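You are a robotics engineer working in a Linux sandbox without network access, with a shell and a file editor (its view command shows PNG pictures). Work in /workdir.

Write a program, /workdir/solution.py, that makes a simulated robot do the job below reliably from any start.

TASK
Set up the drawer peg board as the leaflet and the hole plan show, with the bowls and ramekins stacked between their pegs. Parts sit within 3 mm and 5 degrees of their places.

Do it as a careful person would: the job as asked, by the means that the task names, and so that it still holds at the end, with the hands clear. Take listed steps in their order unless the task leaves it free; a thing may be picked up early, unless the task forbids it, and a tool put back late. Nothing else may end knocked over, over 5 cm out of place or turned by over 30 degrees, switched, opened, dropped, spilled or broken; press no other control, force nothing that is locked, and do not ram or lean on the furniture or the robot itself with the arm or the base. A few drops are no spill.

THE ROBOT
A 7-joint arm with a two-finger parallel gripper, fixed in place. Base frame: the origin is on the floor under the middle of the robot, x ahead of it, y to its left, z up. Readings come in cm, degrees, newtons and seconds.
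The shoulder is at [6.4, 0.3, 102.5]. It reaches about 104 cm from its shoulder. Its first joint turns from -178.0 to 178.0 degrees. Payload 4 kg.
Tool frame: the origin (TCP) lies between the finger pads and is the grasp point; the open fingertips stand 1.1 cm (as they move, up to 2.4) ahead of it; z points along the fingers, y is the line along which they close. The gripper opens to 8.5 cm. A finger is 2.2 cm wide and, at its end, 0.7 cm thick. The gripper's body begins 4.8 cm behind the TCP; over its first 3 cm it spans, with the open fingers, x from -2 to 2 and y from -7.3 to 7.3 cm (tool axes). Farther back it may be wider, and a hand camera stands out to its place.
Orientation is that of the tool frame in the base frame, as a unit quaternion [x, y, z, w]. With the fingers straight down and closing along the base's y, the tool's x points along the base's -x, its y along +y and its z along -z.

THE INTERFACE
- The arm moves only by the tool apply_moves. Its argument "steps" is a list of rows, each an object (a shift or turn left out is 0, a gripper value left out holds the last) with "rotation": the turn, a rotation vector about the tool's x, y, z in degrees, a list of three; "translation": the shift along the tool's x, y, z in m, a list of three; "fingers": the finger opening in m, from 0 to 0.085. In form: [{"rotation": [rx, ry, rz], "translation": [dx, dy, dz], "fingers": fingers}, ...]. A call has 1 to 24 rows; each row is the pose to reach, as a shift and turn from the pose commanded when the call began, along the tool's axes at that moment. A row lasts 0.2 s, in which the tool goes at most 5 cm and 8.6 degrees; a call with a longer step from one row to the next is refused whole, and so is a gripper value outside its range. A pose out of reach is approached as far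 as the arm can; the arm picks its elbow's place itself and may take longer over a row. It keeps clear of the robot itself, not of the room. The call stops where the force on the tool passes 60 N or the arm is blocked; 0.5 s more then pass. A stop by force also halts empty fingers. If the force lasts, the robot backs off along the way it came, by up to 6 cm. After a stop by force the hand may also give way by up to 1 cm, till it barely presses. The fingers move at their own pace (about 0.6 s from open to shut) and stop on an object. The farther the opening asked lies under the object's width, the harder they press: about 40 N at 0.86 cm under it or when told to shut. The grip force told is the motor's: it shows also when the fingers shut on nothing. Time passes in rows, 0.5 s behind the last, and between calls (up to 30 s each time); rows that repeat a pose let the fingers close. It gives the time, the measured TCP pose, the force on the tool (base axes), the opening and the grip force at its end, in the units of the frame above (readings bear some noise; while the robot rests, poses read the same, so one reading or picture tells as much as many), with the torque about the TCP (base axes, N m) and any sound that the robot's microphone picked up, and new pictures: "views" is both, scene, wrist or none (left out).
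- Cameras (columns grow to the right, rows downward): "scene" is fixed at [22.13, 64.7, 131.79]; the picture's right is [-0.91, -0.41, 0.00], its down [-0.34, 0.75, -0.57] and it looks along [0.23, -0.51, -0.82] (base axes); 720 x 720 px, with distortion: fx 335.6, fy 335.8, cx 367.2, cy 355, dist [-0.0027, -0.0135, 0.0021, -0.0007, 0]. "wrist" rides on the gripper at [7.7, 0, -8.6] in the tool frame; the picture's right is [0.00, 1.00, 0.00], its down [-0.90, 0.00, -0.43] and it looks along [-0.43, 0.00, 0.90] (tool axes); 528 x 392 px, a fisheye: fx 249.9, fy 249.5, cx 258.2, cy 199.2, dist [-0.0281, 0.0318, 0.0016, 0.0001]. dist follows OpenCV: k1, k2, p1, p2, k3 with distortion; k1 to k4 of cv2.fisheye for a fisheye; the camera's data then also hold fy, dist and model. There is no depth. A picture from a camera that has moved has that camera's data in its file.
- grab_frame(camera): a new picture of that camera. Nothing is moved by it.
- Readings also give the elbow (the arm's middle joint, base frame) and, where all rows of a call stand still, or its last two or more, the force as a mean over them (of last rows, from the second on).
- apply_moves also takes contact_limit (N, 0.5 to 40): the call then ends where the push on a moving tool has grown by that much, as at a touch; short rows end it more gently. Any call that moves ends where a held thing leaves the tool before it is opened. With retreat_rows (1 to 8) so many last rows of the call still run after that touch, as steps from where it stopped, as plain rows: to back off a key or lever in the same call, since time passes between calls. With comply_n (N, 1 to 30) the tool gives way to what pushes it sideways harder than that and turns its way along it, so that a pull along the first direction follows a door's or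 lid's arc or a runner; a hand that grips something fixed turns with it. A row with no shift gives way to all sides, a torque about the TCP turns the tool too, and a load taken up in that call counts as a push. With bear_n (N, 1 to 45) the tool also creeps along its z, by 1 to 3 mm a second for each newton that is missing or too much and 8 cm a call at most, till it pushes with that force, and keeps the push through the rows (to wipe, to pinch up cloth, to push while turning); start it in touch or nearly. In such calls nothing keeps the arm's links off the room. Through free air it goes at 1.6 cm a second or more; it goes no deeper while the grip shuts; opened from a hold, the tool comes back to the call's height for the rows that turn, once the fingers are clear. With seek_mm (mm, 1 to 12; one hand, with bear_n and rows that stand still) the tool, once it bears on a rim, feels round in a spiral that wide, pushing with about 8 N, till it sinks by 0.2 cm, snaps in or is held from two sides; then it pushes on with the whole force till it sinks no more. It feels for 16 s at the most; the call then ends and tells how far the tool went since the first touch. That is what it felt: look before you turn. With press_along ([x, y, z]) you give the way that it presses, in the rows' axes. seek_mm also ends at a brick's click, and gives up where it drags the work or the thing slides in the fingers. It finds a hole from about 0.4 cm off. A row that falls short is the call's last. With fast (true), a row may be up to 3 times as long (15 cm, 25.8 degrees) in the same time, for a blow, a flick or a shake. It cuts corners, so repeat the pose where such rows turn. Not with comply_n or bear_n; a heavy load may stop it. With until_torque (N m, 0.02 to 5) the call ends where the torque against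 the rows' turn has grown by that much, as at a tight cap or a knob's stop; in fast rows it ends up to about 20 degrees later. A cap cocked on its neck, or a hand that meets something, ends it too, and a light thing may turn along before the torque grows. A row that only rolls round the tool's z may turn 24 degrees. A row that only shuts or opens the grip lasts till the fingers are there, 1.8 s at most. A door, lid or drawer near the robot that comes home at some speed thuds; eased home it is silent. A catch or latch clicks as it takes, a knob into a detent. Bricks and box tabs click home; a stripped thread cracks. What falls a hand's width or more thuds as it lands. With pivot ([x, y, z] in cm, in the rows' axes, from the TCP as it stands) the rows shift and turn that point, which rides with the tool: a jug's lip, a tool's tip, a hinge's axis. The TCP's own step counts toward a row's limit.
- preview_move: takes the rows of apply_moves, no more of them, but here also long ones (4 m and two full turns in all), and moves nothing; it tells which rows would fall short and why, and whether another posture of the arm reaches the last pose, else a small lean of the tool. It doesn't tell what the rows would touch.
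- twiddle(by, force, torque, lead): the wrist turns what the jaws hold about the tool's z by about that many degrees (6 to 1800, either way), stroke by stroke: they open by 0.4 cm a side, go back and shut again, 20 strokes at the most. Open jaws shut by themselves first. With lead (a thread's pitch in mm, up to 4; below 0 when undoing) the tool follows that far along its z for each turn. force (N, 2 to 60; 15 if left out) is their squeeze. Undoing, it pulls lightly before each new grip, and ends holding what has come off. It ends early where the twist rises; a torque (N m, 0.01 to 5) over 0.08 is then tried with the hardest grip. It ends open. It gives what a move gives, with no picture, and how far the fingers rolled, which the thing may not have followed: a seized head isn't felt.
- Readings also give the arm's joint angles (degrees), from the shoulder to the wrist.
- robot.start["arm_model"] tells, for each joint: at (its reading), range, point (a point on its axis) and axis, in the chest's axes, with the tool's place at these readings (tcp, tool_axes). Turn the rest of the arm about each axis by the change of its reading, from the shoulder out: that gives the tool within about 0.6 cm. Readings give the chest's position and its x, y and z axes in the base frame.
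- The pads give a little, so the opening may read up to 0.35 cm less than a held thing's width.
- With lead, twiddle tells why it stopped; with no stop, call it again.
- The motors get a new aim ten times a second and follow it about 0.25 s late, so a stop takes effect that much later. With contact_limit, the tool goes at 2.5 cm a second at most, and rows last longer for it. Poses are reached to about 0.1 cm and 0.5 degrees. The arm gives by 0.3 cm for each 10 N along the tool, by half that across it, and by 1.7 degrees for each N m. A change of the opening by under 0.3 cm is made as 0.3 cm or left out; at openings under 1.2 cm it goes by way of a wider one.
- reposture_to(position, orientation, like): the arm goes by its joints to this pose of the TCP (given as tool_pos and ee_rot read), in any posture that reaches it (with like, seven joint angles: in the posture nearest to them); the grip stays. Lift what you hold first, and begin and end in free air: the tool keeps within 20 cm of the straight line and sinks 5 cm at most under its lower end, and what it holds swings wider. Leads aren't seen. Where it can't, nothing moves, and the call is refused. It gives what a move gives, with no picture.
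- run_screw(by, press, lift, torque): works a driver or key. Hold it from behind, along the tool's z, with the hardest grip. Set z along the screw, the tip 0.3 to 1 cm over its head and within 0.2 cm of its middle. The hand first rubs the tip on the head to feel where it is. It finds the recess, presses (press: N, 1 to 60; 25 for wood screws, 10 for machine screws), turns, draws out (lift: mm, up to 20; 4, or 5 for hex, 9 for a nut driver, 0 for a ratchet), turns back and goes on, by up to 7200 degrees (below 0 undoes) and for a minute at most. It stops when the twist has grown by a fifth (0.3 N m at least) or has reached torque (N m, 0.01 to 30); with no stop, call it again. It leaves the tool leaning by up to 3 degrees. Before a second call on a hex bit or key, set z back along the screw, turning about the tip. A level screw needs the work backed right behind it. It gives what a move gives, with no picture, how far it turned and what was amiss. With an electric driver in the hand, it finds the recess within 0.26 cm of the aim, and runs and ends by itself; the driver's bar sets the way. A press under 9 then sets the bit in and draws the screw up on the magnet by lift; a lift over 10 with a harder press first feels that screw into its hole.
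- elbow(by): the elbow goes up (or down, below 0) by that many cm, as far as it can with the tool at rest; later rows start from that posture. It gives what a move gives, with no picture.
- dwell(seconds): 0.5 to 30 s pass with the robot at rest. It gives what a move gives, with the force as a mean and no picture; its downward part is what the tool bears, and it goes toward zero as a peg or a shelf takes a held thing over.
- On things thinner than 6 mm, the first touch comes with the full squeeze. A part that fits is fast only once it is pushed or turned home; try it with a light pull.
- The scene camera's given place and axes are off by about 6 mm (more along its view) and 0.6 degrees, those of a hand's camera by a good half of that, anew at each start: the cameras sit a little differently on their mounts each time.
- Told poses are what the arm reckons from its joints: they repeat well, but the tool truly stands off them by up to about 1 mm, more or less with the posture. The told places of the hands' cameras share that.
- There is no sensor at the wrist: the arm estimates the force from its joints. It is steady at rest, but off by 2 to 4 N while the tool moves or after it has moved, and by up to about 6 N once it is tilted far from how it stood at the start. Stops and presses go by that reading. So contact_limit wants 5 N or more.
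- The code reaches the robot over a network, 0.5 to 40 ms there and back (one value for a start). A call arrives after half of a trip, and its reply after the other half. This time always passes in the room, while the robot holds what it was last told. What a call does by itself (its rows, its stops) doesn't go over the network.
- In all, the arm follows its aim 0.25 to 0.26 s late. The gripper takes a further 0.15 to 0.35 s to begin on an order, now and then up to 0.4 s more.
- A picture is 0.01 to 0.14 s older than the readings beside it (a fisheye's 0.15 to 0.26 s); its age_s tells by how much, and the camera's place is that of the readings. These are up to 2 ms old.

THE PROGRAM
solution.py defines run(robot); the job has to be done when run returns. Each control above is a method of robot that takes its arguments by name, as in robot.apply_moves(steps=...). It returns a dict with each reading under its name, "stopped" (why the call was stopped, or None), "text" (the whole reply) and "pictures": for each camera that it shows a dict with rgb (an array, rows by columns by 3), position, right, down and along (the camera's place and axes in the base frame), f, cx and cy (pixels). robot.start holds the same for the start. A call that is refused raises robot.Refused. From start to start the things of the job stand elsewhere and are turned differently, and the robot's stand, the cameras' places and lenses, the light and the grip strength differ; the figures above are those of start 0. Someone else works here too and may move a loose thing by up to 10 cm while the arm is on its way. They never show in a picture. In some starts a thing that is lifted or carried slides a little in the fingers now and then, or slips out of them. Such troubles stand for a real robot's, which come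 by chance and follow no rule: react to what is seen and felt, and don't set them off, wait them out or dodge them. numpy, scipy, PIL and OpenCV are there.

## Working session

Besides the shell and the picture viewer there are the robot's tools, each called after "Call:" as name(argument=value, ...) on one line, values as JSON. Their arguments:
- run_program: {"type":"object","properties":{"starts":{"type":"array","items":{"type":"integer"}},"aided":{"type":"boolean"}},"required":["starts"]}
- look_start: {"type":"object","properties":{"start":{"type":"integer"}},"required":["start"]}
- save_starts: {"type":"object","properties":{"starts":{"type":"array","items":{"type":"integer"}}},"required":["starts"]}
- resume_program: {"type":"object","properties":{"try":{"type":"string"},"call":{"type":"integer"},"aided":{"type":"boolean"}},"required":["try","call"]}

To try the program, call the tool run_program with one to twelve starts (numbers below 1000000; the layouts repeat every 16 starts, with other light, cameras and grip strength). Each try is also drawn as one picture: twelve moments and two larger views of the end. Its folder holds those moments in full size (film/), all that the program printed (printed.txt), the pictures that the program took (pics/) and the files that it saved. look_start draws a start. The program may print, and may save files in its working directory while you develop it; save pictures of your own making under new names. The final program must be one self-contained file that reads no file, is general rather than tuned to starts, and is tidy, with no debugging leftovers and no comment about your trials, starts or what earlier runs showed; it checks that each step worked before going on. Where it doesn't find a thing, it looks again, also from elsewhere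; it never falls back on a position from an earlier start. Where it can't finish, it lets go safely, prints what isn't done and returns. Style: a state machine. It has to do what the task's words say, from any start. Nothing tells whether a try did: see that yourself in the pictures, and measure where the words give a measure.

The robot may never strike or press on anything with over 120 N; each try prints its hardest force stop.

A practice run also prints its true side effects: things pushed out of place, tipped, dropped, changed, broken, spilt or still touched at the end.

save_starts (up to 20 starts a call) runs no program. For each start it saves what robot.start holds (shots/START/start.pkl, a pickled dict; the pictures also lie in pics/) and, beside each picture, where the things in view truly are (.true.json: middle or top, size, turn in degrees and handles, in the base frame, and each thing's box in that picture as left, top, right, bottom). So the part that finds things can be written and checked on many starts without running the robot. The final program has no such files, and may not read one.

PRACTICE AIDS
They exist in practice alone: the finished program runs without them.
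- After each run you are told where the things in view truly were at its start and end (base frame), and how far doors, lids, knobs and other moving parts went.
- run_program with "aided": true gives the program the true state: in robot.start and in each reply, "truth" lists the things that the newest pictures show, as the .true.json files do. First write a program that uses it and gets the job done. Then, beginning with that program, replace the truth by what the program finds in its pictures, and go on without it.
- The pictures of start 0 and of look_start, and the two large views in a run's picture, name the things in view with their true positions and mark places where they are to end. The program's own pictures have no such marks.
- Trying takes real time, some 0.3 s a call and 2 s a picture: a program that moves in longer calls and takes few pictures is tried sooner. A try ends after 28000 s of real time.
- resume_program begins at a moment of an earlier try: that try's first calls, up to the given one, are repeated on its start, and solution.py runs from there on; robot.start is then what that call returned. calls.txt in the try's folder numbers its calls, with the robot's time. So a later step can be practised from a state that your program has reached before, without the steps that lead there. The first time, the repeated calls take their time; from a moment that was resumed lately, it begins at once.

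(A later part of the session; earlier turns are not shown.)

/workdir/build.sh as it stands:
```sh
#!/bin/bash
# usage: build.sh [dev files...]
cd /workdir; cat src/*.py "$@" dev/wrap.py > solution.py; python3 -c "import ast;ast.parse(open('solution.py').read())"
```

```bash
cd /workdir && sed -n 298,328p src/80_job.py && cat src/50_arm.py src/60_room.py
```

```text
        Work ends only on a survey that finds nothing to do.
        """
        room = self.room
        for kind, count in room.stacked.items():
            if count and (kind, count - 1) not in self.checked:
                self.slot = kind, count - 1
                return State.CHECK_DISH
        missing = room.missing()
        if not missing:
            return State.PARK if self.surveyed else State.SURVEY
        self.slot = missing[0]
        place = room.place_of(*self.slot)
        in_the_way = [part for part in room.loose if part.distance(place.surface()).min() < 0.3]
        parts = in_the_way or [part for part in room.loose if part.kind is place.kind or room.on_board(part)]
        origin = place.top if place.kind is PEG else self.arm.shoulder
        for self.part in sorted(parts, key=lambda part: (not room.on_board(part), part.lean < 10, flat_distance(part.top, origin))):
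            if self.part.lean > 10 and not any(other is self.part for other in self.examined):
                return State.EXAMINE
            self.stance = self.plan_grasp()
            if self.stance:
                self.fruitless = 0
                return State.APPROACH
        self.fruitless += 1
        return self.setback(State.SURVEY) if self.fruitless < 5 else State.GIVE_UP

    def examine(self):
        """Looks closely, from two sides, at a part that has fallen."""
        part, self.arm.fingers = self.part, WIDE
        above = np.array([*part.middle[:2], self.room.ceiling() + 14])
        self.close_views = [self.travel(*self.planner.vantage(above, 20, aside)) for aside in (-5, 5)]


class Halted(Exception):
    """A move ended before its goal."""


class Arm:
    """Moves the arm by poses in the base frame, and keeps its commanded and its measured pose."""

    def __init__(self, robot):
        self.robot = robot
        model = robot.start["arm_model"]
        points = np.array(model["point"], float)
        self.shoulder = points[1] + robot.start["chest position"]
        self.upper_arm, self.forearm = np.linalg.norm(points[[3, 5]] - points[[1, 3]], axis=1)
        self.hand_length = np.linalg.norm(points[5] - model["tcp"])
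        self.note(robot.start)
        self.aim, self.aim_axes = self.position, self.axes
        self.fingers = min(self.opening, WIDE)

    def note(self, reply):
        self.reply = reply
        self.position = np.array(reply["tool_pos"], float)
        self.axes = Rotation.from_quat(reply["ee_rot"]).as_matrix()
        self.opening = float(reply["opening"])

    def azimuth(self, point):
        return heading(point - self.shoulder)

    def joints_for(self, position, axes, slack=2.5):
        """Joint angles for a pose with the elbow straight up, or None where the arm cannot well take it."""
        wrist = position - self.hand_length * axes[:, 2] - self.shoulder
        span, a, b = np.linalg.norm(wrist), self.upper_arm, self.forearm
        if not 0.39 * (a + b) < span < a + b - slack or np.hypot(*wrist[:2]) < 18:
            return None
        bend = np.degrees(np.arccos((span ** 2 - a * a - b * b) / (2 * a * b)))
        tilt = np.degrees(np.arccos(wrist[2] / span) - np.arccos((span ** 2 + a * a - b * b) / (2 * a * span)))
        hand = (turn("z", heading(wrist)) @ turn("y", tilt + bend)).T @ axes @ turn("z", 180)
        swing = (heading(hand[:, 2]) + 90) % 180 - 90
        hand = turn("z", -swing) @ hand
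        nod = np.degrees(np.arctan2(hand[0, 2], hand[2, 2]))
        roll = -heading((turn("y", -nod) @ hand)[:, 0])
        if abs(nod) > 110 or abs(roll) > 160:
            return None
        return np.array([heading(wrist), tilt, 0.0, bend, -swing, nod, roll])

    def elbow_offset(self):
        """How far the elbow has wandered sideways."""
        outward = turn("z", self.azimuth(self.position - self.hand_length * self.axes[:, 2]))
        return abs((self.reply["elbow"] - self.shoulder) @ outward[:, 1])

    def rows(self, poses):
        return [{"translation": ((position - self.aim) @ self.aim_axes / 100).tolist(),
                 "rotation": Rotation.from_matrix(self.aim_axes.T @ axes).as_rotvec(degrees=True).tolist(),
                 "fingers": self.fingers / 100} for position, axes in poses]

    def can_follow(self, path):
        return "fall short" not in self.robot.preview_move(steps=self.rows(path))["text"]

    def send(self, poses, **options):
        self.note(self.robot.apply_moves(steps=self.rows(poses), **options))
        self.aim, self.aim_axes = poses[-1]
        return self.reply["stopped"]

    def halt(self, why):
        self.aim, self.aim_axes = self.position, self.axes
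        raise Halted(why)

    def go(self, *path, step=4.0, picture=False):
        """Moves through poses (position, axes), easing in and out of each; may end with a sharp picture.

        Swinging a slanted hand makes the elbow wander, so the move goes in stretches and the elbow is raised between.
        """
        poses = between([(self.aim, self.aim_axes), *path], step)
        poses += poses[-1:] * (3 if picture else 0)
        while poses:
            if self.elbow_offset() > 9:
                self.note(self.robot.elbow(by=30))
            swing = np.degrees(np.cumsum(np.linalg.norm(np.diff([self.aim_axes[:, 2]] + [a[:, 2] for _, a in poses], axis=0), axis=1)))
            count = min(24, len(poses) if swing[-1] < 36 else int(np.searchsorted(swing, 26)))
            stretch, poses = poses[:count], poses[count:]
            stopped = self.send(stretch, **{"views": "wrist"} if picture and not poses else {})
            if stopped or np.linalg.norm(self.position - self.aim) > 1.2 or angle_between(self.axes, self.aim_axes) > 4:
                self.halt(stopped or "the arm fell short")
        self.aim = self.aim + 0.2 * (self.position - self.aim)

    def shift(self, by, **options):
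        self.go((self.aim + by, self.aim_axes), **options)

    def feel(self, by, limit, step=0.5):
        """Moves slowly in a straight line, up to a touch of `limit` newtons; tells whether there was one."""
        start, way, force = self.aim, unit(by), np.array(self.reply["wrist_force"])
        count = min(23, int(np.linalg.norm(by) / step) + 1)
        poses = [(start + by * (k + 1) / count, self.aim_axes) for k in range(count)]
        stopped = self.send(poses + poses[-1:], contact_limit=limit)
        if stopped and "now the measured" in stopped:
            self.halt(stopped)
        if stopped:
            self.aim = start + way * ((self.position - start) @ way)
        return bool(stopped) or (force - self.reply["wrist_force"]) @ way > 6.5

    def bring(self, point, target, limit, step=0.5):
        """Feels its way until a point that rides with the tool is at the target; tells of a touch."""
        return self.feel(target - (self.aim + self.position) / 2 - self.axes @ point, limit, step)

    def grip(self, opening):
        self.fingers = opening
        self.send([(self.aim, self.aim_axes)] * 2)

    def repose(self, position, axes):
        """Goes to a pose by the joints, into the posture with the elbow straight up."""
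        like = self.joints_for(position, axes, 0.5)
        if like is None:
            raise Halted("no posture for the pose")
        self.note(self.robot.reposture_to(position=position.tolist(), like=like.tolist(),
                                          orientation=Rotation.from_matrix(axes).as_quat().tolist()))
        self.aim, self.aim_axes = position, axes
        if self.reply["stopped"]:
            self.halt(self.reply["stopped"])


PEG_HOLES = "A1 C1 A4 C4 C5 C7 E5 E7 A8 B7 B9 C8".split()
STACKS = {BLUE: (2, (-10.0, -4.0)), TEAL: (3, (4.0, 4.0)), RAMEKIN: (3, (12.0, -4.0))}
BOARD_THICKNESS = 1.5


class Slab(NamedTuple):
    """A flat block on the table, by the middle of its top."""
    centre: np.ndarray
    axes: np.ndarray
    half_size: tuple

    def beside(self, points):
        """How far the points are outside its plan; below zero inside."""
        return (np.abs((points - self.centre) @ self.axes[:, :2]) - self.half_size).max(-1)

    def distance(self, points):
        return np.maximum(self.beside(points), points[..., 2] - self.centre[2])


class Room:
    """What is known of the table: the board, the parts on it and beside it, the rack, and all else."""

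    def __init__(self, board):
        self.board = board
        self.seated = set()
        self.stacked = dict.fromkeys(STACKS, 0)
        self.loose = []
        self.rack = None
        self.clutter = None
        self.on_table = np.zeros((0, 2))
        self.backdrop = []

    @property
    def table(self):
        return self.board.centre[2] - BOARD_THICKNESS

    def plate(self):
        return Slab(self.board.point([0, -0.25, 0]), self.board.axes, (18.5, 10.75))

    def slabs(self):
        return [self.plate()] + ([self.rack] if self.rack else [])

    def on_board(self, part):
        return self.plate().beside(part.middle) < 0

    def peg_at(self, hole):
        return Part(PEG, self.board.hole(hole) + PEG.height * UP)

    def dish_at(self, kind, level):
        return Part(kind, self.board.point([*STACKS[kind][1], kind.height + level * kind.step]))

    def parts(self):
        return ([self.peg_at(hole) for hole in self.seated] + self.loose
                + [self.dish_at(kind, level) for kind, count in self.stacked.items() for level in range(count)])

    def ceiling(self):
        """The height above which the way is free."""
        return max([self.board.centre[2] + PEG.height] + [part.surface()[:, 2].max() for part in self.parts()])

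    def missing(self):
        """What is still to do, in the leaflet's order: the kind, and its hole or its level in the stack."""
        return ([(PEG, hole) for hole in PEG_HOLES if hole not in self.seated]
                + [(kind, level) for kind, (count, _) in STACKS.items() for level in range(self.stacked[kind], count)])

    def place_of(self, kind, slot):
        return self.peg_at(slot) if kind is PEG else self.dish_at(kind, slot)

    def clutter_gap(self, points):
        """The least gap between these points and the things that are no part of the job, up to 6 cm."""
        return 6.0 if self.clutter is None else min(6.0, self.clutter.query(points, distance_upper_bound=6)[0].min())

    def clearance(self, points, ignored=()):
        """The least gap between these points and anything known; flat ground counts as a little farther."""
        points = points[points[:, 2] < self.table + 30]
        if not len(points):
            return 9.0
        gaps = [points[:, 2].min() - self.table + 0.5] + [slab.distance(points).min() + 0.5 for slab in self.slabs()]
        gaps.append(self.clutter_gap(points) - 1.0)
        low = points[points[:, 2] < self.board.centre[2] + 13]
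        for part in self.parts() if len(low) else ():
            near = low[np.abs(low[:, :2] - part.middle[:2]).max(1) < 9]
            if len(near) and not any(part is other or np.allclose(part.top, other.top) for other in ignored):
                gaps.append(part.distance(near).min())
        return float(min(gaps))

    def note_rack(self, pegs):
        tops = np.array([peg.top for peg in pegs])
        axes = turn("z", heading(np.linalg.svd(tops - tops.mean(0))[2][0]))
        along = (tops - tops.mean(0)) @ axes[:, 0]
        centre = tops.mean(0) + axes[:, 0] * (along.max() + along.min()) / 2 - PEG.height * UP
        self.rack = Slab(centre, axes, (np.ptp(along) / 2 + 2.5, 2.2))

    def note_clutter(self, points):
        """Keeps those raised points that belong to no known part, with all that lies below them."""
        for slab in self.slabs():
            points = points[slab.beside(points) > 2.0]
        for part in self.parts():
            points = points[np.hypot(*(points - part.middle)[:, :2].T) > part.kind.radius + 1.0]
        points = points[cKDTree(points).query_ball_point(points, 2.5, return_length=True) >= 3]
        columns = np.concatenate([points - drop * UP for drop in (0, 2, 4, 6)])
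        self.clutter = cKDTree(columns[columns[:, 2] > self.table + 0.5]) if len(points) else None

    def free_spots(self, radius):
        """Spots on the table or the board with bare ground this far round them, the roomiest first."""
        outline_points = [slab.centre + slab.axes @ [a * slab.half_size[0], b * slab.half_size[1], 0]
                          for slab in self.slabs() for a in (-1, 1) for b in (-1, 1)]
        known = Delaunay(np.concatenate([self.on_table, np.array(outline_points)[:, :2]]))
        spots = plane_points(self.board.centre, self.board.axes, (45, 30), 0.4).reshape(-1, 3)
        spots = spots[known.find_simplex(spots[:, :2]) >= 0]
        plate = self.plate().beside(spots)
        spots[plate > 0, 2] = self.table
        room = [np.abs(plate)] + [slab.beside(spots) for slab in self.slabs()[1:]]
        room += [part.distance(spots * [1, 1, 0] + part.top[2] * UP) for part in self.parts()]
        if self.clutter is not None:
            room.append(self.clutter.query(spots + 2 * UP)[0] - 2.0)
        room = np.min(room, axis=0)
        order = np.argsort(-room)
        return spots[order][room[order] > radius]
```

```bash
cd /workdir && cat src/70_plan.py dev/wrap.py
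```

```text
class Stance(NamedTuple):
    """Where the hand takes or leaves a part, its opening there, and the way along which it comes and goes empty."""
    position: np.ndarray
    axes: np.ndarray
    opening: float
    way: np.ndarray
    cost: float = 0.0


BOWLS = BLUE, TEAL
PINCH_DEPTH = 0.9
SLIDE_ROOM = {PEG: PIN + 1.5, BLUE: 1.0, TEAL: 1.0, RAMEKIN: 1.0}
LET_GO = {PEG: 3.0, BLUE: 1.4, TEAL: 1.4, RAMEKIN: 6.3}


def pinch_point(bowl, side):
    """Where the middle between two fingers lies that pinch the rim on this side."""
    return bowl.top + unit(side - (side @ bowl.up) * bowl.up) * (bowl.kind.radius - 0.27)


def pinch_depth(bowl):
    """How far the fingertips reach past the rim of a held bowl, given in the tool's frame."""
    return fingertip_reach(0.5) - pinch_point(bowl, -bowl.top * [0, 1, 0])[2]


def centred(part):
    """A part, in the tool's frame, as the shutting fingers move it to their middle."""
    if part.kind in BOWLS:
        return Part(part.kind, part.top - [0, pinch_point(part, -part.top * [0, 1, 0])[1], 0], part.up)
    return Part(part.kind, part.top * [1, 0, 1], unit(part.up * [1, 0, 1]))


def bowl_grasps(bowl, outward, nested):
    """Pinches of the rim, with the fingers along the wall; shallow and narrow ones for a bowl that sits in another."""
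    tilt = righting(UP, bowl.up)
    depth, opening = (0.6, 1.3) if nested else (PINCH_DEPTH, 2.6)
    for swing in range(-120, 121, 15):
        for side in (1, -1):
            axes = tilt @ hand_axes(outward + swing + 90 * side, 0, side * WALL_SLOPE)
            lip = pinch_point(bowl, -tilt @ turn("z", outward + swing)[:, 0])
            position = lip + (depth - fingertip_reach(0.5)) * axes[:, 2]
            yield Stance(position, axes, opening, axes[:, 2], abs(swing) / 30 + 0.7 * (side < 0))


def upright_grasps(part, outward, facings):
    """Grips across the top of a standing peg or ramekin."""
    tilt = righting(UP, part.up)
    for pitch in range(0, 41, 5):
        for facing in facings:
            axes = tilt @ hand_axes(facing, pitch)
            if part.kind is PEG:
                position, opening = part.top - 0.8 * part.up, 3.4
            else:
                position, opening = part.top - 0.9 * part.up - 1.3 * axes[:, 2], 7.0
            yield Stance(position, axes, opening, -part.up, pitch / 5 + abs(wrap(facing - outward)) / 60)


def lying_grasps(peg, to_stand_up):
    """Grips across a lying peg: slanted ones at its top, by which it can be stood up, or else any."""
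    if to_stand_up:
        options = [(0, pitch, 1.6, abs(pitch - 55) / 10) for pitch in range(35, 61, 5)]
    else:
        options = [(swing, pitch, along, abs(pitch) / 20 + abs(along - 4) / 2) for swing in (0, 180)
                   for pitch in (-15, 0, 15, 30, 45) for along in (1.2, 2.6, 4.0, 5.4, 6.8)]
    for swing, pitch, along, cost in options:
        axes = hand_axes(heading(-peg.up) + swing, pitch)
        sine, cosine = np.sin(np.radians(pitch)), np.cos(np.radians(pitch))
        x = -0.6 * np.clip(pitch / 30, -1, 1)
        on_pad = np.array([x, 0.0, fingertip_reach(2.0) - (0.75 - (1.1 - abs(x)) * abs(sine)) / cosine])
        for opening in (3.4, 2.7):
            yield Stance(peg.top - along * peg.up - axes @ on_pad, axes, opening, -UP, cost + 3.4 - opening)


class Planner:
    """Chooses poses and paths that the arm reaches and that keep the hand clear of everything."""

    def __init__(self, arm, room, camera):
        self.arm, self.room, self.camera = arm, room, camera
        self.failed = []

    def hand(self, opening):
        return hand_points(round(opening, 1), tuple(self.camera))

    def rated(self, stance, ignored, least):
        """The stance with the cost of its tightness and awkwardness added, or None if it will not do."""
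        arm, above = self.arm, stance.position - 3 * stance.way
        above = np.array([*above[:2], max(above[2], stance.position[2] + 10)])
        joints = arm.joints_for(stance.position, stance.axes)
        if joints is None or arm.joints_for(above, stance.axes) is None:
            return None
        hand = self.hand(stance.opening) @ stance.axes.T
        stops = [stance.position - back * stance.way for back in (0, 1.5, 3)] + [stance.position + 2 * UP, (above + stance.position) / 2]
        swept = np.concatenate([hand + stop for stop in stops])
        gap = self.room.clearance(swept, ignored)
        if gap < least:
            return None
        tightness = 5 * max(0.0, 0.9 - gap) + 0.5 * max(0.0, 5.0 - self.room.clutter_gap(swept))
        repeats = sum(2 * (angle_between(stance.axes, other.axes) < 12) + 3 * (stance.axes[:, 1] @ other.axes[:, 1]) ** 2
                      for other in self.failed if np.linalg.norm(stance.position - other.position) < 2.5)
        return stance._replace(cost=stance.cost + abs(joints[6]) / 150 + abs(joints[4]) / 60 + tightness + repeats)

    def ranked(self, stances, ignored, least):
        rated = (self.rated(stance, ignored, least) for stance in stances)
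        return sorted((stance for stance in rated if stance), key=lambda stance: stance.cost)

    def grasps(self, part, direct=True):
        room, outward = self.room, self.arm.azimuth(part.top)
        below = [other for other in room.parts() if other.kind is part.kind and flat_distance(other.top, part.top) < 1.5
                 and 0 < part.top[2] - other.top[2] < 1.6 * part.kind.step]
        if part.kind in BOWLS:
            return self.ranked(bowl_grasps(part, outward, bool(below)), [part, *below], 0.15 if below else 0.3)
        if part.kind is PEG and part.lean > 45:
            return self.ranked(lying_grasps(part, direct), [part], 0.3)
        if part.kind is RAMEKIN and flat_distance(part.top, room.dish_at(RAMEKIN, 0).top) < 1.0:
            return self.ranked(upright_grasps(part, outward, room.board.yaw + np.arange(45, 360, 90)), [part, *below], -0.4)
        return self.ranked(upright_grasps(part, outward, outward + np.arange(-120, 121, 30)), [part, *below], 0.3)

    def nudge(self, dish, place):
        """A stance astride the rim, from which one pad can push a dish toward its place, and that push; or None."""
        room, off, opening = self.room, (dish.top - place.top) * [1, 1, 0], 2.4
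        stances = []
        for angle in room.board.yaw + np.arange(0, 360, 7.5):
            side = turn("z", angle)[:, 0]
            if side @ unit(off) > 0.7:
                position = dish.top + (dish.kind.radius + 0.35 - opening / 2) * side + (fingertip_reach(opening) - 0.5) * UP
                stances += [Stance(position, hand_axes(angle + facing), opening, -UP, 12 * (1 - side @ unit(off))) for facing in (90, -90)]
        stack = [room.dish_at(dish.kind, level) for level in range(room.stacked[dish.kind])]
        for stance in self.ranked(stances, stack, -0.2 if dish.kind is RAMEKIN else 0.3):
            side = unit((stance.position - dish.top) * [1, 1, 0])
            return stance, -(0.35 + off @ side) * side
        return None

    def stance_for(self, held, goal, axes):
        """The stance, turned as little as can be from `axes`, that puts the held part on its goal."""
        axes = righting(axes @ held.up, goal.up) @ axes
        way = axes[:, 2] if held.kind in BOWLS else -UP
        return Stance(goal.top - axes @ held.top, axes, LET_GO[held.kind], way)

    def placing(self, held, goal, axes, ignored=()):
        """The best stance for putting a held part on its goal, or None."""
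        if goal.lean > 45:
            options = [turn("z", heading(goal.up) - heading(axes @ held.up)) @ axes]
        else:
            axes = self.stance_for(held, goal, axes).axes
            square = self.room.board.yaw - heading(axes[:, 1])
            options = [turn("z", square + angle) @ axes for angle in range(0, 360, 15)]
        below = [self.room.dish_at(held.kind, level) for level in range(self.room.stacked.get(held.kind, 0))]
        stances = self.ranked((self.stance_for(held, goal, option) for option in options), [*ignored, *below],
                              -0.2 if held.kind is RAMEKIN else 0.15)
        return stances[0] if stances else None

    def direct(self, part, goal):
        """The best grasp by which the part can go straight to its goal, or None."""
        hopeless = set()
        for grasp in self.grasps(part):
            held = part.within(grasp.position, grasp.axes)
            key = tuple(np.round(held.up, 2) + 0.0)
            if key not in hopeless and self.placing(held, goal, grasp.axes, [part]):
                return grasp
            hopeless.add(key)
        return None

    def rests(self, kind, lying):
        """Ways in which a part of this kind could rest somewhere else for a while."""
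        for spot in self.room.free_spots(3.0 if lying else kind.radius + 1.0)[:40]:
            for swing in (0, -40, 40, -80, 80) if lying else (0,):
                up = -turn("z", self.arm.azimuth(spot) + swing)[:, 0] if lying else UP
                rest = Part(kind, spot + (kind.radius * UP + kind.height / 2 * up if lying else kind.height * UP), up)
                if not lying or all(slab.distance(rest.surface()).min() > -0.1 for slab in self.room.slabs()):
                    yield rest

    def relay(self, held, axes, goal, ignored=()):
        """A rest for a held part from which it can go straight to its goal (if it has one), or None."""
        lying = held.kind is PEG
        for rest in self.rests(held.kind, lying):
            if goal and not lying and flat_distance(rest.top, self.arm.shoulder) > 68:
                continue
            if (self.room.clearance(rest.surface() + UP, ignored) > 1.0 and self.placing(held, rest, axes, ignored)
                    and (goal is None or self.direct(rest, goal))):
                return rest
        return None

    def path(self, position, axes, held):
        """Poses that lead to this one: straight if that is clear, else over the top of everything."""
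        arm, room = self.arm, self.room
        cloud = self.hand(max(arm.fingers, arm.opening))
        if held:
            cloud = np.concatenate([cloud, held.surface(), [held.foot - SLIDE_ROOM[held.kind] * UP]])
        ends = [(arm.aim, arm.aim_axes), (position, axes)]
        twists = [wrap(heading((righting(a[:, 2], -UP) @ a)[:, 0]) - arm.azimuth(p)) for p, a in ends]
        level = room.ceiling() + 1.2 - min((cloud @ a.T)[:, 2].min() for _, a in ends)
        needed = min(1.0, *(room.clearance(p + cloud @ a.T) - 0.2 for p, a in ends))
        options = [[ends[1]]] if abs(twists[1] - twists[0]) < 100 and flat_distance(arm.aim, position) < 30 else []
        for rise, pull in ((0, 0), (2, 8), (6, 16)):
            first, last = (np.array([*p[:2], max(p[2], level + rise)]) for p, _ in ends)
            middle = (first + last) / 2
            outward = unit((middle - arm.shoulder) * [1, 1, 0])
            middle += outward * (max(flat_distance(middle, arm.shoulder) - pull, 36.0) - flat_distance(middle, arm.shoulder))
            slant = righting(-UP, unit(arm.aim_axes[:, 2] + axes[:, 2]))
            turning = [(middle, slant @ hand_axes(arm.azimuth(middle) + np.mean(twists)))]
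            plain = pull == 0 and abs(twists[1] - twists[0]) < 100 and flat_distance((first + last) / 2, arm.shoulder) > 30
            options.append([(first, arm.aim_axes), *([] if plain else turning), (last, axes), ends[1]])
        best = None
        for path in options:
            poses = between([ends[0], *path], 2.5)
            gap = min(room.clearance(p + cloud @ a.T) for p, a in poses)
            if gap >= needed and all(arm.joints_for(p, a, 1.0) is not None for p, a in path[1:]):
                return path
            if len(path) > 1 and (best is None or gap > best[0] + 0.3):
                best = gap, path
        return best[1]

    def hover(self, stance, held=None):
        """The position above a stance at which the hand and its load are clear of everything."""
        cloud = self.hand(stance.opening) if held is None else np.concatenate([self.hand(stance.opening), held.surface()])
        depth = -(cloud @ stance.axes.T)[:, 2].min() + (SLIDE_ROOM[held.kind] if held else 0.0)
        above = stance.position - (0 if held else 3) * stance.way
        return np.array([*above[:2], max(above[2], self.room.ceiling() + 1.3 + depth)])

    def vantage(self, point, pitch, aside=0.0):
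        """A pose with the camera at this point, or as near to it as the arm gets."""
        axes = hand_axes(self.arm.azimuth(point), pitch)
        outward = turn("z", self.arm.azimuth(point))[:, 0]
        position = point - axes @ self.camera
        for shift in sorted(range(-40, 21, 2), key=abs):
            pose = position + shift * outward, axes
            if (self.arm.joints_for(*pose, 4.0) is not None and self.room.clearance(pose[0] + self.hand(WIDE) @ axes.T) > 2.0
                    and flat_distance(pose[0] - self.arm.hand_length * axes[:, 2], self.arm.shoulder) > 23):
                return pose[0] + aside * axes[:, 1], axes
        raise Halted("no vantage point")


import pickle, time, traceback, builtins
np.set_printoptions(precision=2, suppress=True, linewidth=220)
MODEL = {'at': [124.56, -43.19, 82.32, 88.13, 43.07, 96.49, 141.13], 'range': [[-175.0, 175.0], [-126.0, 126.0], [-175.0, 175.0], [2.0, 145.0], [-175.0, 175.0], [-117.0, 117.0], [-175.0, 175.0]], 'point': [[6.0, 0.0, -12.84], [6.44, 0.3, 0.0], [15.14, -11.19, 15.34], [22.97, -22.72, 31.11], [38.76, -9.39, 33.94], [46.93, -2.77, 35.16], [46.96, -2.73, 18.42]], 'axis': [[0.0, 0.0, 1.0], [-0.8235, -0.5673, 0.0], [-0.3883, 0.5636, -0.7291], [-0.52, 0.5192, 0.6783], [-0.7731, -0.6237, -0.1152], [-0.6279, 0.7783, -0.0002], [-0.0019, -0.0013, 1.0]], 'slides': [False, False, False, False, False, False, False], 'tcp': [46.98, -2.71, 4.21], 'tool_axes': [[-1.0, -0.0005, -0.0019], [-0.0005, 1.0, 0.0013], [0.0019, 0.0013, -1.0]]}
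LOG = []
def dbg(*a):
    LOG.append(' '.join(str(round(x, 2)) if isinstance(x, float) else str(x) for x in a))
def say(*a):
    dbg(*a); builtins.print(LOG[-1][:200])
def print(*a):
    say('PRINT', *a)
class Logged:
    def __init__(s, robot):
        s.robot = robot; s.start = dict(robot.start); s.start.setdefault('arm_model', MODEL); s.start.setdefault('pictures', {}); s.Refused = robot.Refused; s.log = [('start', robot.start)]; s.tag = ''
    def __getattr__(s, name):
        f = getattr(s.robot, name)
        def call(**kw):
            try:
                d = f(**kw)
            except s.Refused as e:
                dbg('  REFUSED', name, str(e)); raise
            s.log.append((s.tag, d))
            if 'tool_pos' in d:
                dbg(f"  [{len(s.log)-1}] {name[:6]} n={len(kw.get('steps', []))} t={d['clock']} p={d['tool_pos']} F={d['wrist_force']} op={d['opening']} q={[round(q) for q in d['joint angles']]}",
                      'PIC' if d.get('pictures') else '', d['stopped'] or '',
                      [l for l in d['text'].split('\n') if l.split(':')[0] not in KNOWN] or '')
            else:
                dbg(f"  [{len(s.log)-1}] {name}", {k: v for k, v in d.items() if k not in ('pictures', 'truth')})
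            return d
        return call
KNOWN = {'clock','tool_pos','ee_rot','wrist_force','mean force','ft_torque','opening','grasp_force','joint angles','elbow',"joints allow a turn about the tool's z of",'chest position','chest axes',''}
_run = run
def run(robot):
    r = Logged(robot)
    try:
        _run(r)
    except Exception:
        say(traceback.format_exc()[-190:]); dbg(traceback.format_exc())
    finally:
        open('log.txt', 'w').write('\n'.join(LOG) + '\n')
        pickle.dump(r.log, open('log.pkl', 'wb'))
def truth_near(reply, part):
    T = [t for t in reply.get('truth', []) if part.kind.name.split()[0] in t['name'] and 'board' not in t['name']]
    mid = part.middle - 0.5 * part.up * (part.kind is PEG) + (0.1 * part.up if part.kind is not PEG else 0)
    T = sorted(T, key=lambda t: np.linalg.norm(t['centre'] - mid))[:1]
    return [f"truth-mine {np.array(t['centre']) - mid} tilt {t['tilt']}" for t in T if np.linalg.norm(t['centre'] - mid) < 3]
```

```bash
cd /workdir && cat src/30_colour.py src/35_parts.py src/40_find.py src/45_stereo.py src/48_survey.py
```

```text
def table_grey(view, board):
    """The colour of the bare table round the board, which serves as this camera's neutral."""
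    local = plane_points(np.array([0.0, -0.25, -1.5]), np.eye(3), (23.0, 15.0), 2).reshape(-1, 3)
    local = local[(np.abs(local[:, 0]) > 20.5) | (np.abs(local[:, 1]) > 13.0)]
    colours, seen = view.at(view.rgb, board.point(local))
    colours = colours[seen & (colours.min(1) > 30) & (colours.max(1) < 250)]
    tint = np.median(colours / colours[:, 1:2], axis=0)
    return tint / tint.mean()


def ramp(x, low, high):
    return np.clip((x - low) / (high - low), 0.0, 1.0)


def paint(view, grey):
    """Gives the view a soft mask and a strength image for each kind of part."""
    view.even = cv2.GaussianBlur(view.rgb, (0, 0), 0.6) / grey.astype(np.float32)
    r, g, b = cv2.split(view.even)
    soft = cv2.GaussianBlur(view.even, (0, 0), 0.7) + 4.0
    x, y = np.log(soft[..., 0] / soft[..., 1]), np.log(soft[..., 2] / soft[..., 1])
    lit = ramp(soft.max(2), 20, 32)
    view.mask = {
        "blue bowl": lit * ramp(y, 0.14, 0.26) * ramp(-x, 0.0, 0.08),
        "teal bowl": lit * ramp(-x, 0.14, 0.28) * ramp(y, -0.26, -0.16) * ramp(-y - 0.4 * x, -0.1, 0.0),
        "ramekin": lit * ramp(-y, 0.45, 0.62) * ramp(x, 0.03, 0.1) * ramp(-x - 0.12 * y, -0.36, -0.3),
        "peg": ramp(soft.max(2), 11, 17) * ramp(x + 0.35 * y, 0.05, 0.11) * ramp(y, -0.68, -0.54) * ramp(-x, -0.62, -0.5),
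    }
    view.tone = np.log(view.even + 12.0)
    view.strength = {"blue bowl": b - r, "teal bowl": g - r, "ramekin": g - 1.3 * b, "crest": r + g - 1.3 * b,
                     "peg": view.even}
    return view


def peak_place(response):
    """The exact place of the highest value in each row."""
    best = response[:, 1:-1].argmax(1) + 1
    rows = np.arange(len(response))
    left, top, right = (response[rows, best + k] for k in (-1, 0, 1))
    return best + np.clip(0.5 * (left - right) / np.minimum(left - 2 * top + right, -1e-6), -0.5, 0.5), top


def peaks(score, span, least):
    """Where an image is the highest within a square of this span, and above `least`."""
    return (score >= cv2.dilate(score, np.ones((span, span), np.uint8))) & (score > least)


class Kind(NamedTuple):
    """The shape of one kind of part. `height` runs from foot to rim; a stack grows by `step` a part."""
    name: str
    radius: float
    foot_radius: float
    height: float
    lip: float
    step: float = 0.0


PEG = Kind("peg", 0.98, 0.98, 8.0, 0.35)
BLUE = Kind("blue bowl", 5.89, 2.9, 5.0, 0.2, 1.1)
TEAL = Kind("teal bowl", 4.39, 2.2, 3.79, 0.2, 1.07)
RAMEKIN = Kind("ramekin", 2.76, 2.7, 3.2, 0.04, 2.62)
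CREST_RADIUS = 2.54
PIN = 1.0
WALL_SLOPE = 32.8


class Part:
    """A peg or a dish, by the middle of its top and the way its top faces."""

    def __init__(self, kind, top, up=UP):
        self.kind, self.top, self.up = kind, np.array(top, float), np.array(up, float)
        self.shares = np.zeros((1, 1))

    @property
    def foot(self):
        return self.top - self.kind.height * self.up

    @property
    def middle(self):
        return (self.top + self.foot) / 2

    @property
    def lean(self):
        return float(np.degrees(np.arccos(np.clip(self.up[2], -1, 1))))

    @property
    def share(self):
        """How much of the outline fitted, in the view where it fitted best."""
        return float(self.shares.mean(1).max())

    def inverted(self):
        return Part(self.kind, self.foot, -self.up)

    def within(self, position, axes):
        """The part in the frame of a tool at this pose."""
        return Part(self.kind, (self.top - position) @ axes, self.up @ axes)

    def carried(self, position, axes):
        """The part, given in the tool's frame, when the tool is at this pose."""
        return Part(self.kind, position + axes @ self.top, axes @ self.up)

    def distance(self, points):
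        """How far these points are from the part, taken as solid."""
        kind = self.kind
        below = (self.top - points) @ self.up
        aside = np.linalg.norm(points - self.top + below[..., None] * self.up, axis=-1)
        flare = (kind.radius - kind.foot_radius) / kind.height
        wall = (aside - kind.radius + flare * np.clip(below, 0, kind.height)) / np.hypot(1, flare)
        end = np.maximum(-below - (0.0 if kind is PEG else kind.lip), below - kind.height)
        return np.where((wall > 0) & (end > 0), np.hypot(wall, end), np.maximum(wall, end))

    def surface(self):
        """Points spread over the part's outside."""
        depths = np.linspace(0, 1, 7)[:, None, None]
        radii = self.kind.radius + depths * (self.kind.foot_radius - self.kind.radius)
        spokes = circle(self.up, 10 if self.kind is PEG else 30)
        return (self.top - depths * self.kind.height * self.up + radii * spokes).reshape(-1, 3)


def peg_outline(view, top, up):
    """Pixels on a peg's outline (foot, top, flanks) and the outward direction at each, for any number of pegs."""
    top, up = top[..., None, :], up[..., None, :]
    flank, arc = np.linspace(0.6, PEG.height - 0.3, 11), np.linspace(-1, 1, 22)
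    end = np.repeat([-1.0, 1.0, 0.0], 22)[:, None]
    sweep = np.concatenate([arc, arc, np.repeat([-1.0, 1.0], 11)])[:, None]
    depth = np.concatenate([np.repeat([PEG.height, PEG.lip], 22), flank, flank])[:, None]
    fillet = PEG.lip * (end > 0)
    radial = view.place - top - dot(view.place - top, up) * up
    graze = np.arccos(np.minimum(PEG.radius / np.linalg.norm(radial, axis=-1, keepdims=True), 1.0))
    beyond = end * (dot(view.place - top, up) + depth)
    angle = np.where(beyond > 0, np.pi - (np.pi - graze) * sweep, graze * sweep)
    spoke = np.cos(angle) * unit(radial) + np.sin(angle) * np.cross(up, unit(radial))
    core = top - depth * up + (PEG.radius - fillet) * spoke
    ahead = dot(view.place - core, spoke)
    tangent = np.arccos(fillet / np.maximum(np.hypot(ahead, beyond), 0.5))
    slope = np.abs(end) * (np.arctan2(beyond, ahead) + np.where(beyond > 0, -tangent, tangent))
    normal = np.cos(slope) * spoke + end * np.sin(slope) * up
    pixels = view.project(core + fillet * normal)
    return pixels, unit(view.project(core + (fillet + 0.05) * normal) - pixels)


def rim_outline(view, part):
    """Pixels on the outer edge of a dish's rim, and the outward direction at each."""
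    kind, spokes = part.kind, circle(part.up, 90)
    core = part.top + (kind.radius - kind.lip) * spokes
    normal = unit(np.cross(np.cross(part.up, spokes), core - view.place))
    normal *= np.sign(dot(normal, spokes))
    edge = core + kind.lip * normal
    pixels = view.project(edge)
    return pixels, unit(view.project(edge + 0.05 * normal) - pixels)


def wall_in_sight(view, dish):
    """How squarely the outer wall below each point of a dish's rim faces the camera; below zero it is hidden."""
    spokes, slope = circle(dish.up, 90), np.radians(0.0 if dish.kind is RAMEKIN else WALL_SLOPE)
    return dot(np.cos(slope) * spokes - np.sin(slope) * dish.up, unit(view.place - dish.top - dish.kind.radius * spokes))[:, 0]


def outline(view, part):
    return peg_outline(view, part.top, part.up) if part.kind is PEG else rim_outline(view, part)


def peg_clearness(view, top, up):
    """How clearly the outline shows, from 0 to 1, for each of many supposed pegs."""
    pixels, outward = peg_outline(view, top, up)
    inside, seen = view.at_pixels(view.tone, pixels - 1.5 * outward)
    outside, also_seen = view.at_pixels(view.tone, pixels + 1.5 * outward)
    seen = (seen & also_seen).reshape(*seen.shape[:-1], 3, -1)
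    step = np.tanh(np.abs(outside - inside).mean(-1) / 0.2).reshape(seen.shape)
    return ((step * seen).sum(-1) / np.maximum(seen.sum(-1), 8)).mean(-1)


def outline_edges(view, part, search):
    """The best edge within `search` cm of each outline point: pixel, outward direction, weight, and if in sight.

    Where a dish's outer wall shows, the rim has no clean edge: a bowl's wall mirrors the ground, and is left out;
    on a ramekin the bright crest of the rim serves instead.
    """
    pixels, outward = outline(view, part)
    per_cm = 3 * view.focal[0] / np.linalg.norm((part.middle if part.kind is PEG else part.top) - view.place)
    reach, band = int(max(5, search * per_cm)), int(max(6, 0.33 * per_cm))
    line = pixels[:, None] + outward[:, None] * (np.arange(-reach - band, reach + band + 1) / 3)[:, None]

    def shifted(values, by):
        return values[:, band + by:band + by + 2 * reach + 1]

    mask, seen = view.at_pixels(view.mask[part.kind.name], line)
    seen = shifted(seen, -3) & shifted(seen, 3)
    strength, _ = view.at_pixels(view.strength[part.kind.name], line)
    if part.kind is PEG:
        response = np.linalg.norm(shifted(strength, -3) - shifted(strength, 3), axis=2) / 3
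    else:
        response = (shifted(strength, -2) - shifted(strength, 2)) * shifted(mask, -5) * (1.2 - shifted(mask, 5))
    if part.kind is RAMEKIN:
        line = line + (view.project(part.top + CREST_RADIUS * circle(part.up, 90)) - pixels)[:, None]
        glow, mask = (view.at_pixels(image, line)[0] for image in (view.strength["crest"], view.mask[RAMEKIN.name]))
        crest = shifted(cv2.blur(glow, (band // 2 * 2 - 1, 1)), 0) - np.maximum(shifted(glow, -band), shifted(glow, band))
        response = np.where(wall_in_sight(view, part)[:, None] > 0.0, shifted(mask, 0) * crest / 2, response)
    elif part.kind is not PEG:
        seen &= wall_in_sight(view, part)[:, None] < -0.25
    place, height = peak_place(response * seen)
    inner = (place > 1.1) & (place < 2 * reach - 1.1)
    return pixels + outward * ((place - reach) / 3)[:, None], outward, inner * ramp(height, 2.0, 8.0), seen[:, reach]


def fit_part(views, part, spread, axes=np.eye(3), pivot=None, search=None):
    """Fits a part's outline in these views.

    `spread` tells how far it may have moved: three shifts along `axes` and three turns about them at `pivot`.
    """
    spread = np.array(spread, float)
    free = np.flatnonzero(spread)
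    pivot = part.middle if pivot is None else pivot
    search = search or (0.3 if part.kind is PEG else 1.0)

    def moved(x):
        change = np.zeros(6)
        change[free] = x * spread[free]
        rotation = spin(axes @ np.radians(change[3:]))
        return Part(part.kind, pivot + rotation @ (part.top - pivot) + axes @ change[:3], rotation @ part.up)

    def gaps(x):
        guess = moved(x)
        return np.array([dot(outline(view, guess)[0] - e[0], e[1])[:, 0] for view, e in zip(views, edges)])

    def misfit(x):
        scaled = gaps(x) / softness
        return np.append(weights * softness * np.sign(scaled) * np.sqrt(np.log1p(scaled ** 2)), 0.5 * x)

    x = np.zeros(len(free))
    for narrowing, softness in ((1.0, 2.0), (0.5, 0.8), (0.25, 0.5)):
        edges = [outline_edges(view, moved(x), search * narrowing) for view in views]
        weights = np.array([e[2] for e in edges])
        x = least_squares(misfit, x, max_nfev=25).x
    fitted = moved(x)
    sections = (len(views), 3 if part.kind is PEG else 1, -1)
    seen = np.array([e[3] for e in edges]).reshape(sections)
    fits = ((np.abs(gaps(x)) < 1.0) & (weights > 0.25)).reshape(sections) & seen
    fitted.shares = fits.sum(2) / np.maximum(seen.sum(2), 0.4 * seen.shape[2])
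    return fitted


LEVEL, ANY_WAY = (1.0, 1.0, 0, 0, 0, 0), (1.0, 1.0, 1.0, 12, 12, 12)


def standing_pegs(view, centre, axes, half_size):
    """Upright pegs whose tops show within a level rectangle round `centre`."""
    points = plane_points(centre, axes, half_size, 3)
    brown = np.mean([view.at(view.mask[PEG.name] * view.clear, points - depth * UP)[0] for depth in range(8)], axis=0)
    likely = brown > 0.45
    score = np.zeros(brown.shape, np.float32)
    if likely.any():
        score[likely] = peg_clearness(view, points[likely], UP) * brown[likely] ** 0.5
    pegs = [fit_part([view], Part(PEG, top), LEVEL) for top in points[peaks(score, 13, 0.45)]]
    return [peg for peg in pegs if peg.share > 0.6]


def upright_dishes(view, kind, centre, axes, half_size):
    """Dishes whose rims show within a level rectangle round `centre`."""
    points = plane_points(centre, axes, np.add(half_size, kind.radius), 4)
    mask, seen = view.at(view.mask[kind.name], points)
    seen = seen.astype(np.float32)

    def mean_over(inner, outer):
        reach = np.hypot(*(np.indices((2 * int(4 * outer) + 3,) * 2) - int(4 * outer) - 1)) / 4
        ring = ((reach >= inner) & (reach <= outer)).astype(np.float32)
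        total, share = (cv2.filter2D(image, -1, ring / ring.sum(), borderType=cv2.BORDER_CONSTANT)
                        for image in (mask * seen, seen))
        return total / np.maximum(share, 0.55)

    score = mean_over(kind.radius - 0.8, kind.radius - 0.15) - mean_over(kind.radius + 0.25, kind.radius + 1.0)
    return [fit_part([view], Part(kind, top), LEVEL) for top in points[peaks(score, 15, 0.35)]]


def settle_lying(views, middle, direction):
    """The lying peg that best fits these views near this middle and heading; its ends may be swapped."""
    along, aside, lift, swing, slope = (a.ravel() for a in np.meshgrid(
        np.arange(-1.5, 1.6, 0.3), np.arange(-0.6, 0.7, 0.3), (-0.75, 0, 0.75), np.radians(np.arange(-8, 9, 4)),
        (-0.2, 0, 0.2)))
    axes = turn("z", direction)
    ups = unit(np.column_stack([np.cos(swing), np.sin(swing), slope])) @ axes.T
    tops = middle + np.column_stack([along, aside, lift]) @ axes.T + ups * PEG.height / 2
    best = sum(peg_clearness(view, tops, ups) for view in views).argmax()
    return fit_part(views, Part(PEG, tops[best], ups[best]), ANY_WAY, search=0.5)


def brown_bars(view, centre, axes, half_size):
    """Middles and headings of brown patches, level with `centre`, that have a lying peg's size."""
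    points = plane_points(centre, axes, half_size, 3)
    mask, seen = view.at(view.mask[PEG.name], points)
    x, y = np.meshgrid(*[np.arange(-18, 19) / 3] * 2)
    angles, scores = np.arange(0, 180, 10), []
    for angle in np.radians(angles):
        along, aside = np.abs(x * np.cos(angle) + y * np.sin(angle)), np.abs(y * np.cos(angle) - x * np.sin(angle))
        body = (along < 3.9) & (aside < 0.9)
        border = (along < 5.4) & (aside < 2.0) & ((along > 4.5) | (aside > 1.4))
        scores.append(cv2.filter2D(mask * seen, -1, body / body.sum() - 0.7 * border / border.sum()))
    found = peaks(np.max(scores, axis=0), 9, 0.35)
    return list(zip(points[found], angles[np.argmax(scores, axis=0)[found]] + heading(axes[:, 0])))


def pin_contrast(view, peg):
    """How much the place of the pin stands out from the ground on both sides of it."""
    aside = unit(np.cross(peg.up, view.place - peg.foot))
    points = peg.foot - np.linspace(0.35, 0.8, 4)[:, None, None] * peg.up + np.linspace(-0.9, 0.9, 13)[:, None] * aside
    tone, seen = view.at(view.tone, points)
    contrast = np.minimum(*(np.abs(tone[:, 4:9] - tone[:, [side]]).mean((1, 2)) for side in (0, -1)))
    return float(contrast.mean()) if seen.all() else np.nan


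def raised_points(left, right, table, lowest=2.0):
    """Points of whatever stands up from the table, from two views taken side by side at one height."""
    per_cm, spare, depth = 4, 8, 64
    base = right.place - left.place
    axes = turn("z", heading(base))
    middle = np.array([*left.place[:2], table]) + 20 * axes[:, 1]
    points = plane_points(middle, axes, (70, 50), per_cm)
    images, sights = zip(*(view.at(cv2.cvtColor(view.rgb, cv2.COLOR_RGB2GRAY), points) for view in (left, right)))
    matcher = cv2.StereoSGBM_create(-spare, depth, 7, 400, 3000, disp12MaxDiff=1, uniquenessRatio=15,
                                    speckleWindowSize=150, speckleRange=1, mode=cv2.STEREO_SGBM_MODE_HH)
    shift = matcher.compute(*(image.astype(np.uint8) for image in images)) / 16.0
    rows, columns = np.indices(shift.shape)
    partner = rows, np.clip(columns - np.round(shift).astype(int), 0, columns.max())
    sights = [cv2.erode(sight.astype(np.uint8), np.ones((9, 9), np.uint8)) > 0 for sight in sights]
    a, b = (cv2.Sobel(image, -1, 1, 0) / 8 for image in (images[0], images[1][partner]))
    power = cv2.blur(a * a + b * b, (7, 7))
    sure = sights[0] & sights[1][partner] & (np.abs(a) > 3) & (2 * cv2.blur(a * b, (7, 7)) > 0.85 * power) & (shift > 0)
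    part = shift[sure] / (shift[sure] + per_cm * np.linalg.norm(base))
    found = points[sure] + part[:, None] * (left.place - points[sure])
    _, cell, counts = np.unique(np.round(found / 1.5), axis=0, return_inverse=True, return_counts=True)
    found = (np.column_stack([np.bincount(cell.ravel(), found[:, k]) for k in range(3)]) / counts[:, None])[counts >= 6]
    return found[found[:, 2] > table + lowest]


def best_views(views, part, count=4):
    """The views that show most of the part, from steeply above and near by."""
    def merit(view):
        sight = unit(view.place - part.top)[2]
        shown = view.at(view.clear, part.surface()[:30])[1].mean()
        return shown * sight ** 2 * (sight > 0.55)

    merits = np.array([merit(view) for view in views])
    return [views[k] for k in np.argsort(-merits)[:count] if merits[k] > 0.15]


def confirmed(part, least=0.55):
    """Whether the outline fitted in at least two views."""
    return (part.shares.mean(1) > least).sum() >= 2


def brownness(view, peg, depths):
    """The share of a peg's axis, at these depths below its top, that looks brown; NaN if out of sight."""
    aside = unit(np.cross(peg.up, view.place - peg.top))
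    points = peg.top - np.asarray(depths)[:, None, None] * peg.up + np.array([-0.6, 0.0, 0.6])[:, None] * aside
    brown, seen = view.at(view.mask[PEG.name], points)
    return float(brown[seen].mean()) if seen.mean() > 0.5 else np.nan


def without(view, parts):
    """A copy of the view in which these parts count as out of sight."""
    view = copy(view)
    view.clear = view.clear.copy()
    hidden = np.zeros_like(view.clear)
    for part in parts:
        cv2.fillConvexPoly(hidden, cv2.convexHull(np.round(view.project(part.surface())).astype(np.int32)), 1)
    view.clear[cv2.dilate(hidden, np.ones((5, 5), np.uint8)) > 0] = 0
    return view


def peg_near(views, peg):
    """The peg that stands at about this place, or None. It is judged by its top, which nothing hides."""
    views = best_views(views, peg, 5)
    if not views:
        return None
    fitted = fit_part(views, peg, (0.3, 0.3, 0.1, 0, 0, 0))
    shown = [shares[1] > 0.45 and brownness(view, fitted, (0.0, 0.7, 1.4, 2.1)) > 0.4
             for view, shares in zip(views, fitted.shares)]
    dbg("   peg near", peg.top, fitted.top - peg.top, shown, fitted.shares[:, 1])  # dbg
    return fitted if sum(shown) >= min(2, len(views)) and np.linalg.norm(fitted.top - peg.top) < 0.5 else None


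def dish_near(views, dish, grounds=()):
    """The upright dish at about this place, or None. One that is close to one of the grounds stands on it."""
    views = best_views(views, dish)
    if len(views) < 2:
        return None
    dish = fit_part(views, dish, (1, 1, 1, 0, 0, 0))
    for ground in grounds:
        if abs(dish.foot[2] - ground) < 0.5:
            dish = fit_part(views, Part(dish.kind, [*dish.top[:2], ground + dish.kind.height]), LEVEL)
    return dish if confirmed(dish, 0.5) else None


def stack_top(views, places):
    """The highest dish near any of these places, which lie one above the other; or None."""
    for place in reversed(places):
        dish = dish_near(views, place)
        if dish and dish.top[2] > place.top[2] - 0.55 * place.kind.step:
            return dish
    return None


def gather(guesses, confirm, known):
    """Those guessed parts that are none of the known ones, and that can be confirmed."""
    def is_new(part):
        return all(flat_distance(part.top, other.top) > 0.8 * (part.kind.radius + other.kind.radius) for other in known + found)

    found = []
    for guess in sorted(guesses, key=lambda part: -part.share):
        part = is_new(guess) and confirm(guess)
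        if part and is_new(part):
            found.append(part)
    return found


def fallen_pegs(views, room):
    """Pegs that lie about, the clearest first. What was brown before any peg had fallen does not count."""
    views = [without(view, [part for part in room.parts() if part.kind is PEG and part.lean < 45]) for view in views]
    centre, found, tried = room.board.point([0, -5, 0.25]), [], []
    for view in views:
        for middle, direction in brown_bars(view, centre, room.board.axes, (52, 32)):
            guess = Part(PEG, middle + turn("z", direction)[:, 0] * PEG.height / 2, turn("z", direction)[:, 0])
            near = best_views(views, guess)
            if sum(brownness(other, guess, np.arange(1.0, 7.5)) > 0.3 for other in near) < max(2, len(near) - 1):
                continue
            earlier = np.array([brownness(other, guess, np.arange(1.0, 7.5)) for other in best_views(room.backdrop, guess)])
            if (earlier > 0.25).sum() > (earlier <= 0.25).sum():
                continue
            if any(np.linalg.norm(middle - other) < 1.0 for other in tried) or any(peg.distance(middle) < 0.5 for peg in found):
                continue
            tried.append(middle)
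            peg = settle_lying(near, middle, direction)
            brown = np.array([brownness(other, peg, np.arange(0.5, 8.0)) for other in near])
            crowded = room.clutter is not None and room.clutter.query(peg.middle + UP)[0] < 1.2
            dbg("   bar", room.board.local(peg.middle), round(peg.lean), peg.shares.mean(1), brown, crowded)  # dbg
            if ((peg.shares.mean(1) > 0.55) & (brown > 0.45)).sum() >= 2 and not crowded and peg.middle[2] > room.table + 0.4:
                found.append(peg)
    return sorted(found, key=lambda peg: -peg.shares.mean())


def take_stock(views, room):
    """Reads from the views which parts are in place, and where the others are."""
    board = room.board
    room.seated = {hole for hole in PEG_HOLES if peg_near(views, room.peg_at(hole))}
    room.loose = []
    for kind, (count, _) in STACKS.items():
        places = [room.dish_at(kind, level) for level in range(count)]
        dish = stack_top(views, places)
        room.stacked[kind] = 0 if dish is None else int(np.clip(round((dish.top[2] - places[0].top[2]) / kind.step), 0, count - 1)) + 1
        if dish is not None and flat_distance(dish.top, places[0].top) > 0.6:
            room.stacked[kind] -= 1
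            room.loose.append(dish)
    centre = board.point([0, -5, 0])
    if len(room.seated) < len(PEG_HOLES):
        guesses = [peg for view in views for peg in standing_pegs(view, centre + 7.9 * UP, board.axes, (45, 27))
                   if peg.share > 0.75]
        room.loose += gather(guesses, lambda peg: peg_near(views, peg), room.parts())[:len(PEG_HOLES) - len(room.seated)]
    for kind, (count, _) in STACKS.items():
        if room.stacked[kind] < count:
            guesses = [dish for view in views for dish in upright_dishes(view, kind, centre + (kind.height - 1.2) * UP, board.axes, (54, 34))
                       if dish.share > 0.4]
            dishes = gather(guesses, lambda dish: dish_near(views, dish, (room.table, board.centre[2])),
                            [part for part in room.parts() if part.kind is not PEG])
            room.loose += [dish for dish in dishes if -0.7 < dish.foot[2] - room.table < 5.0]
```

```bash
cd /workdir && ./build.sh && python3 -m pyflakes solution.py 2>&1 | head; nproc; free -g | head -2; df -h /workdir | tail -1; du -sh runs
```

```text
python3.13: No module named pyflakes
2
               total        used        free      shared  buff/cache   available
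Mem:               3           0           3           0           0           3
/dev/vda        252G  4.0G   78G   5% /
2.1G	runs
```

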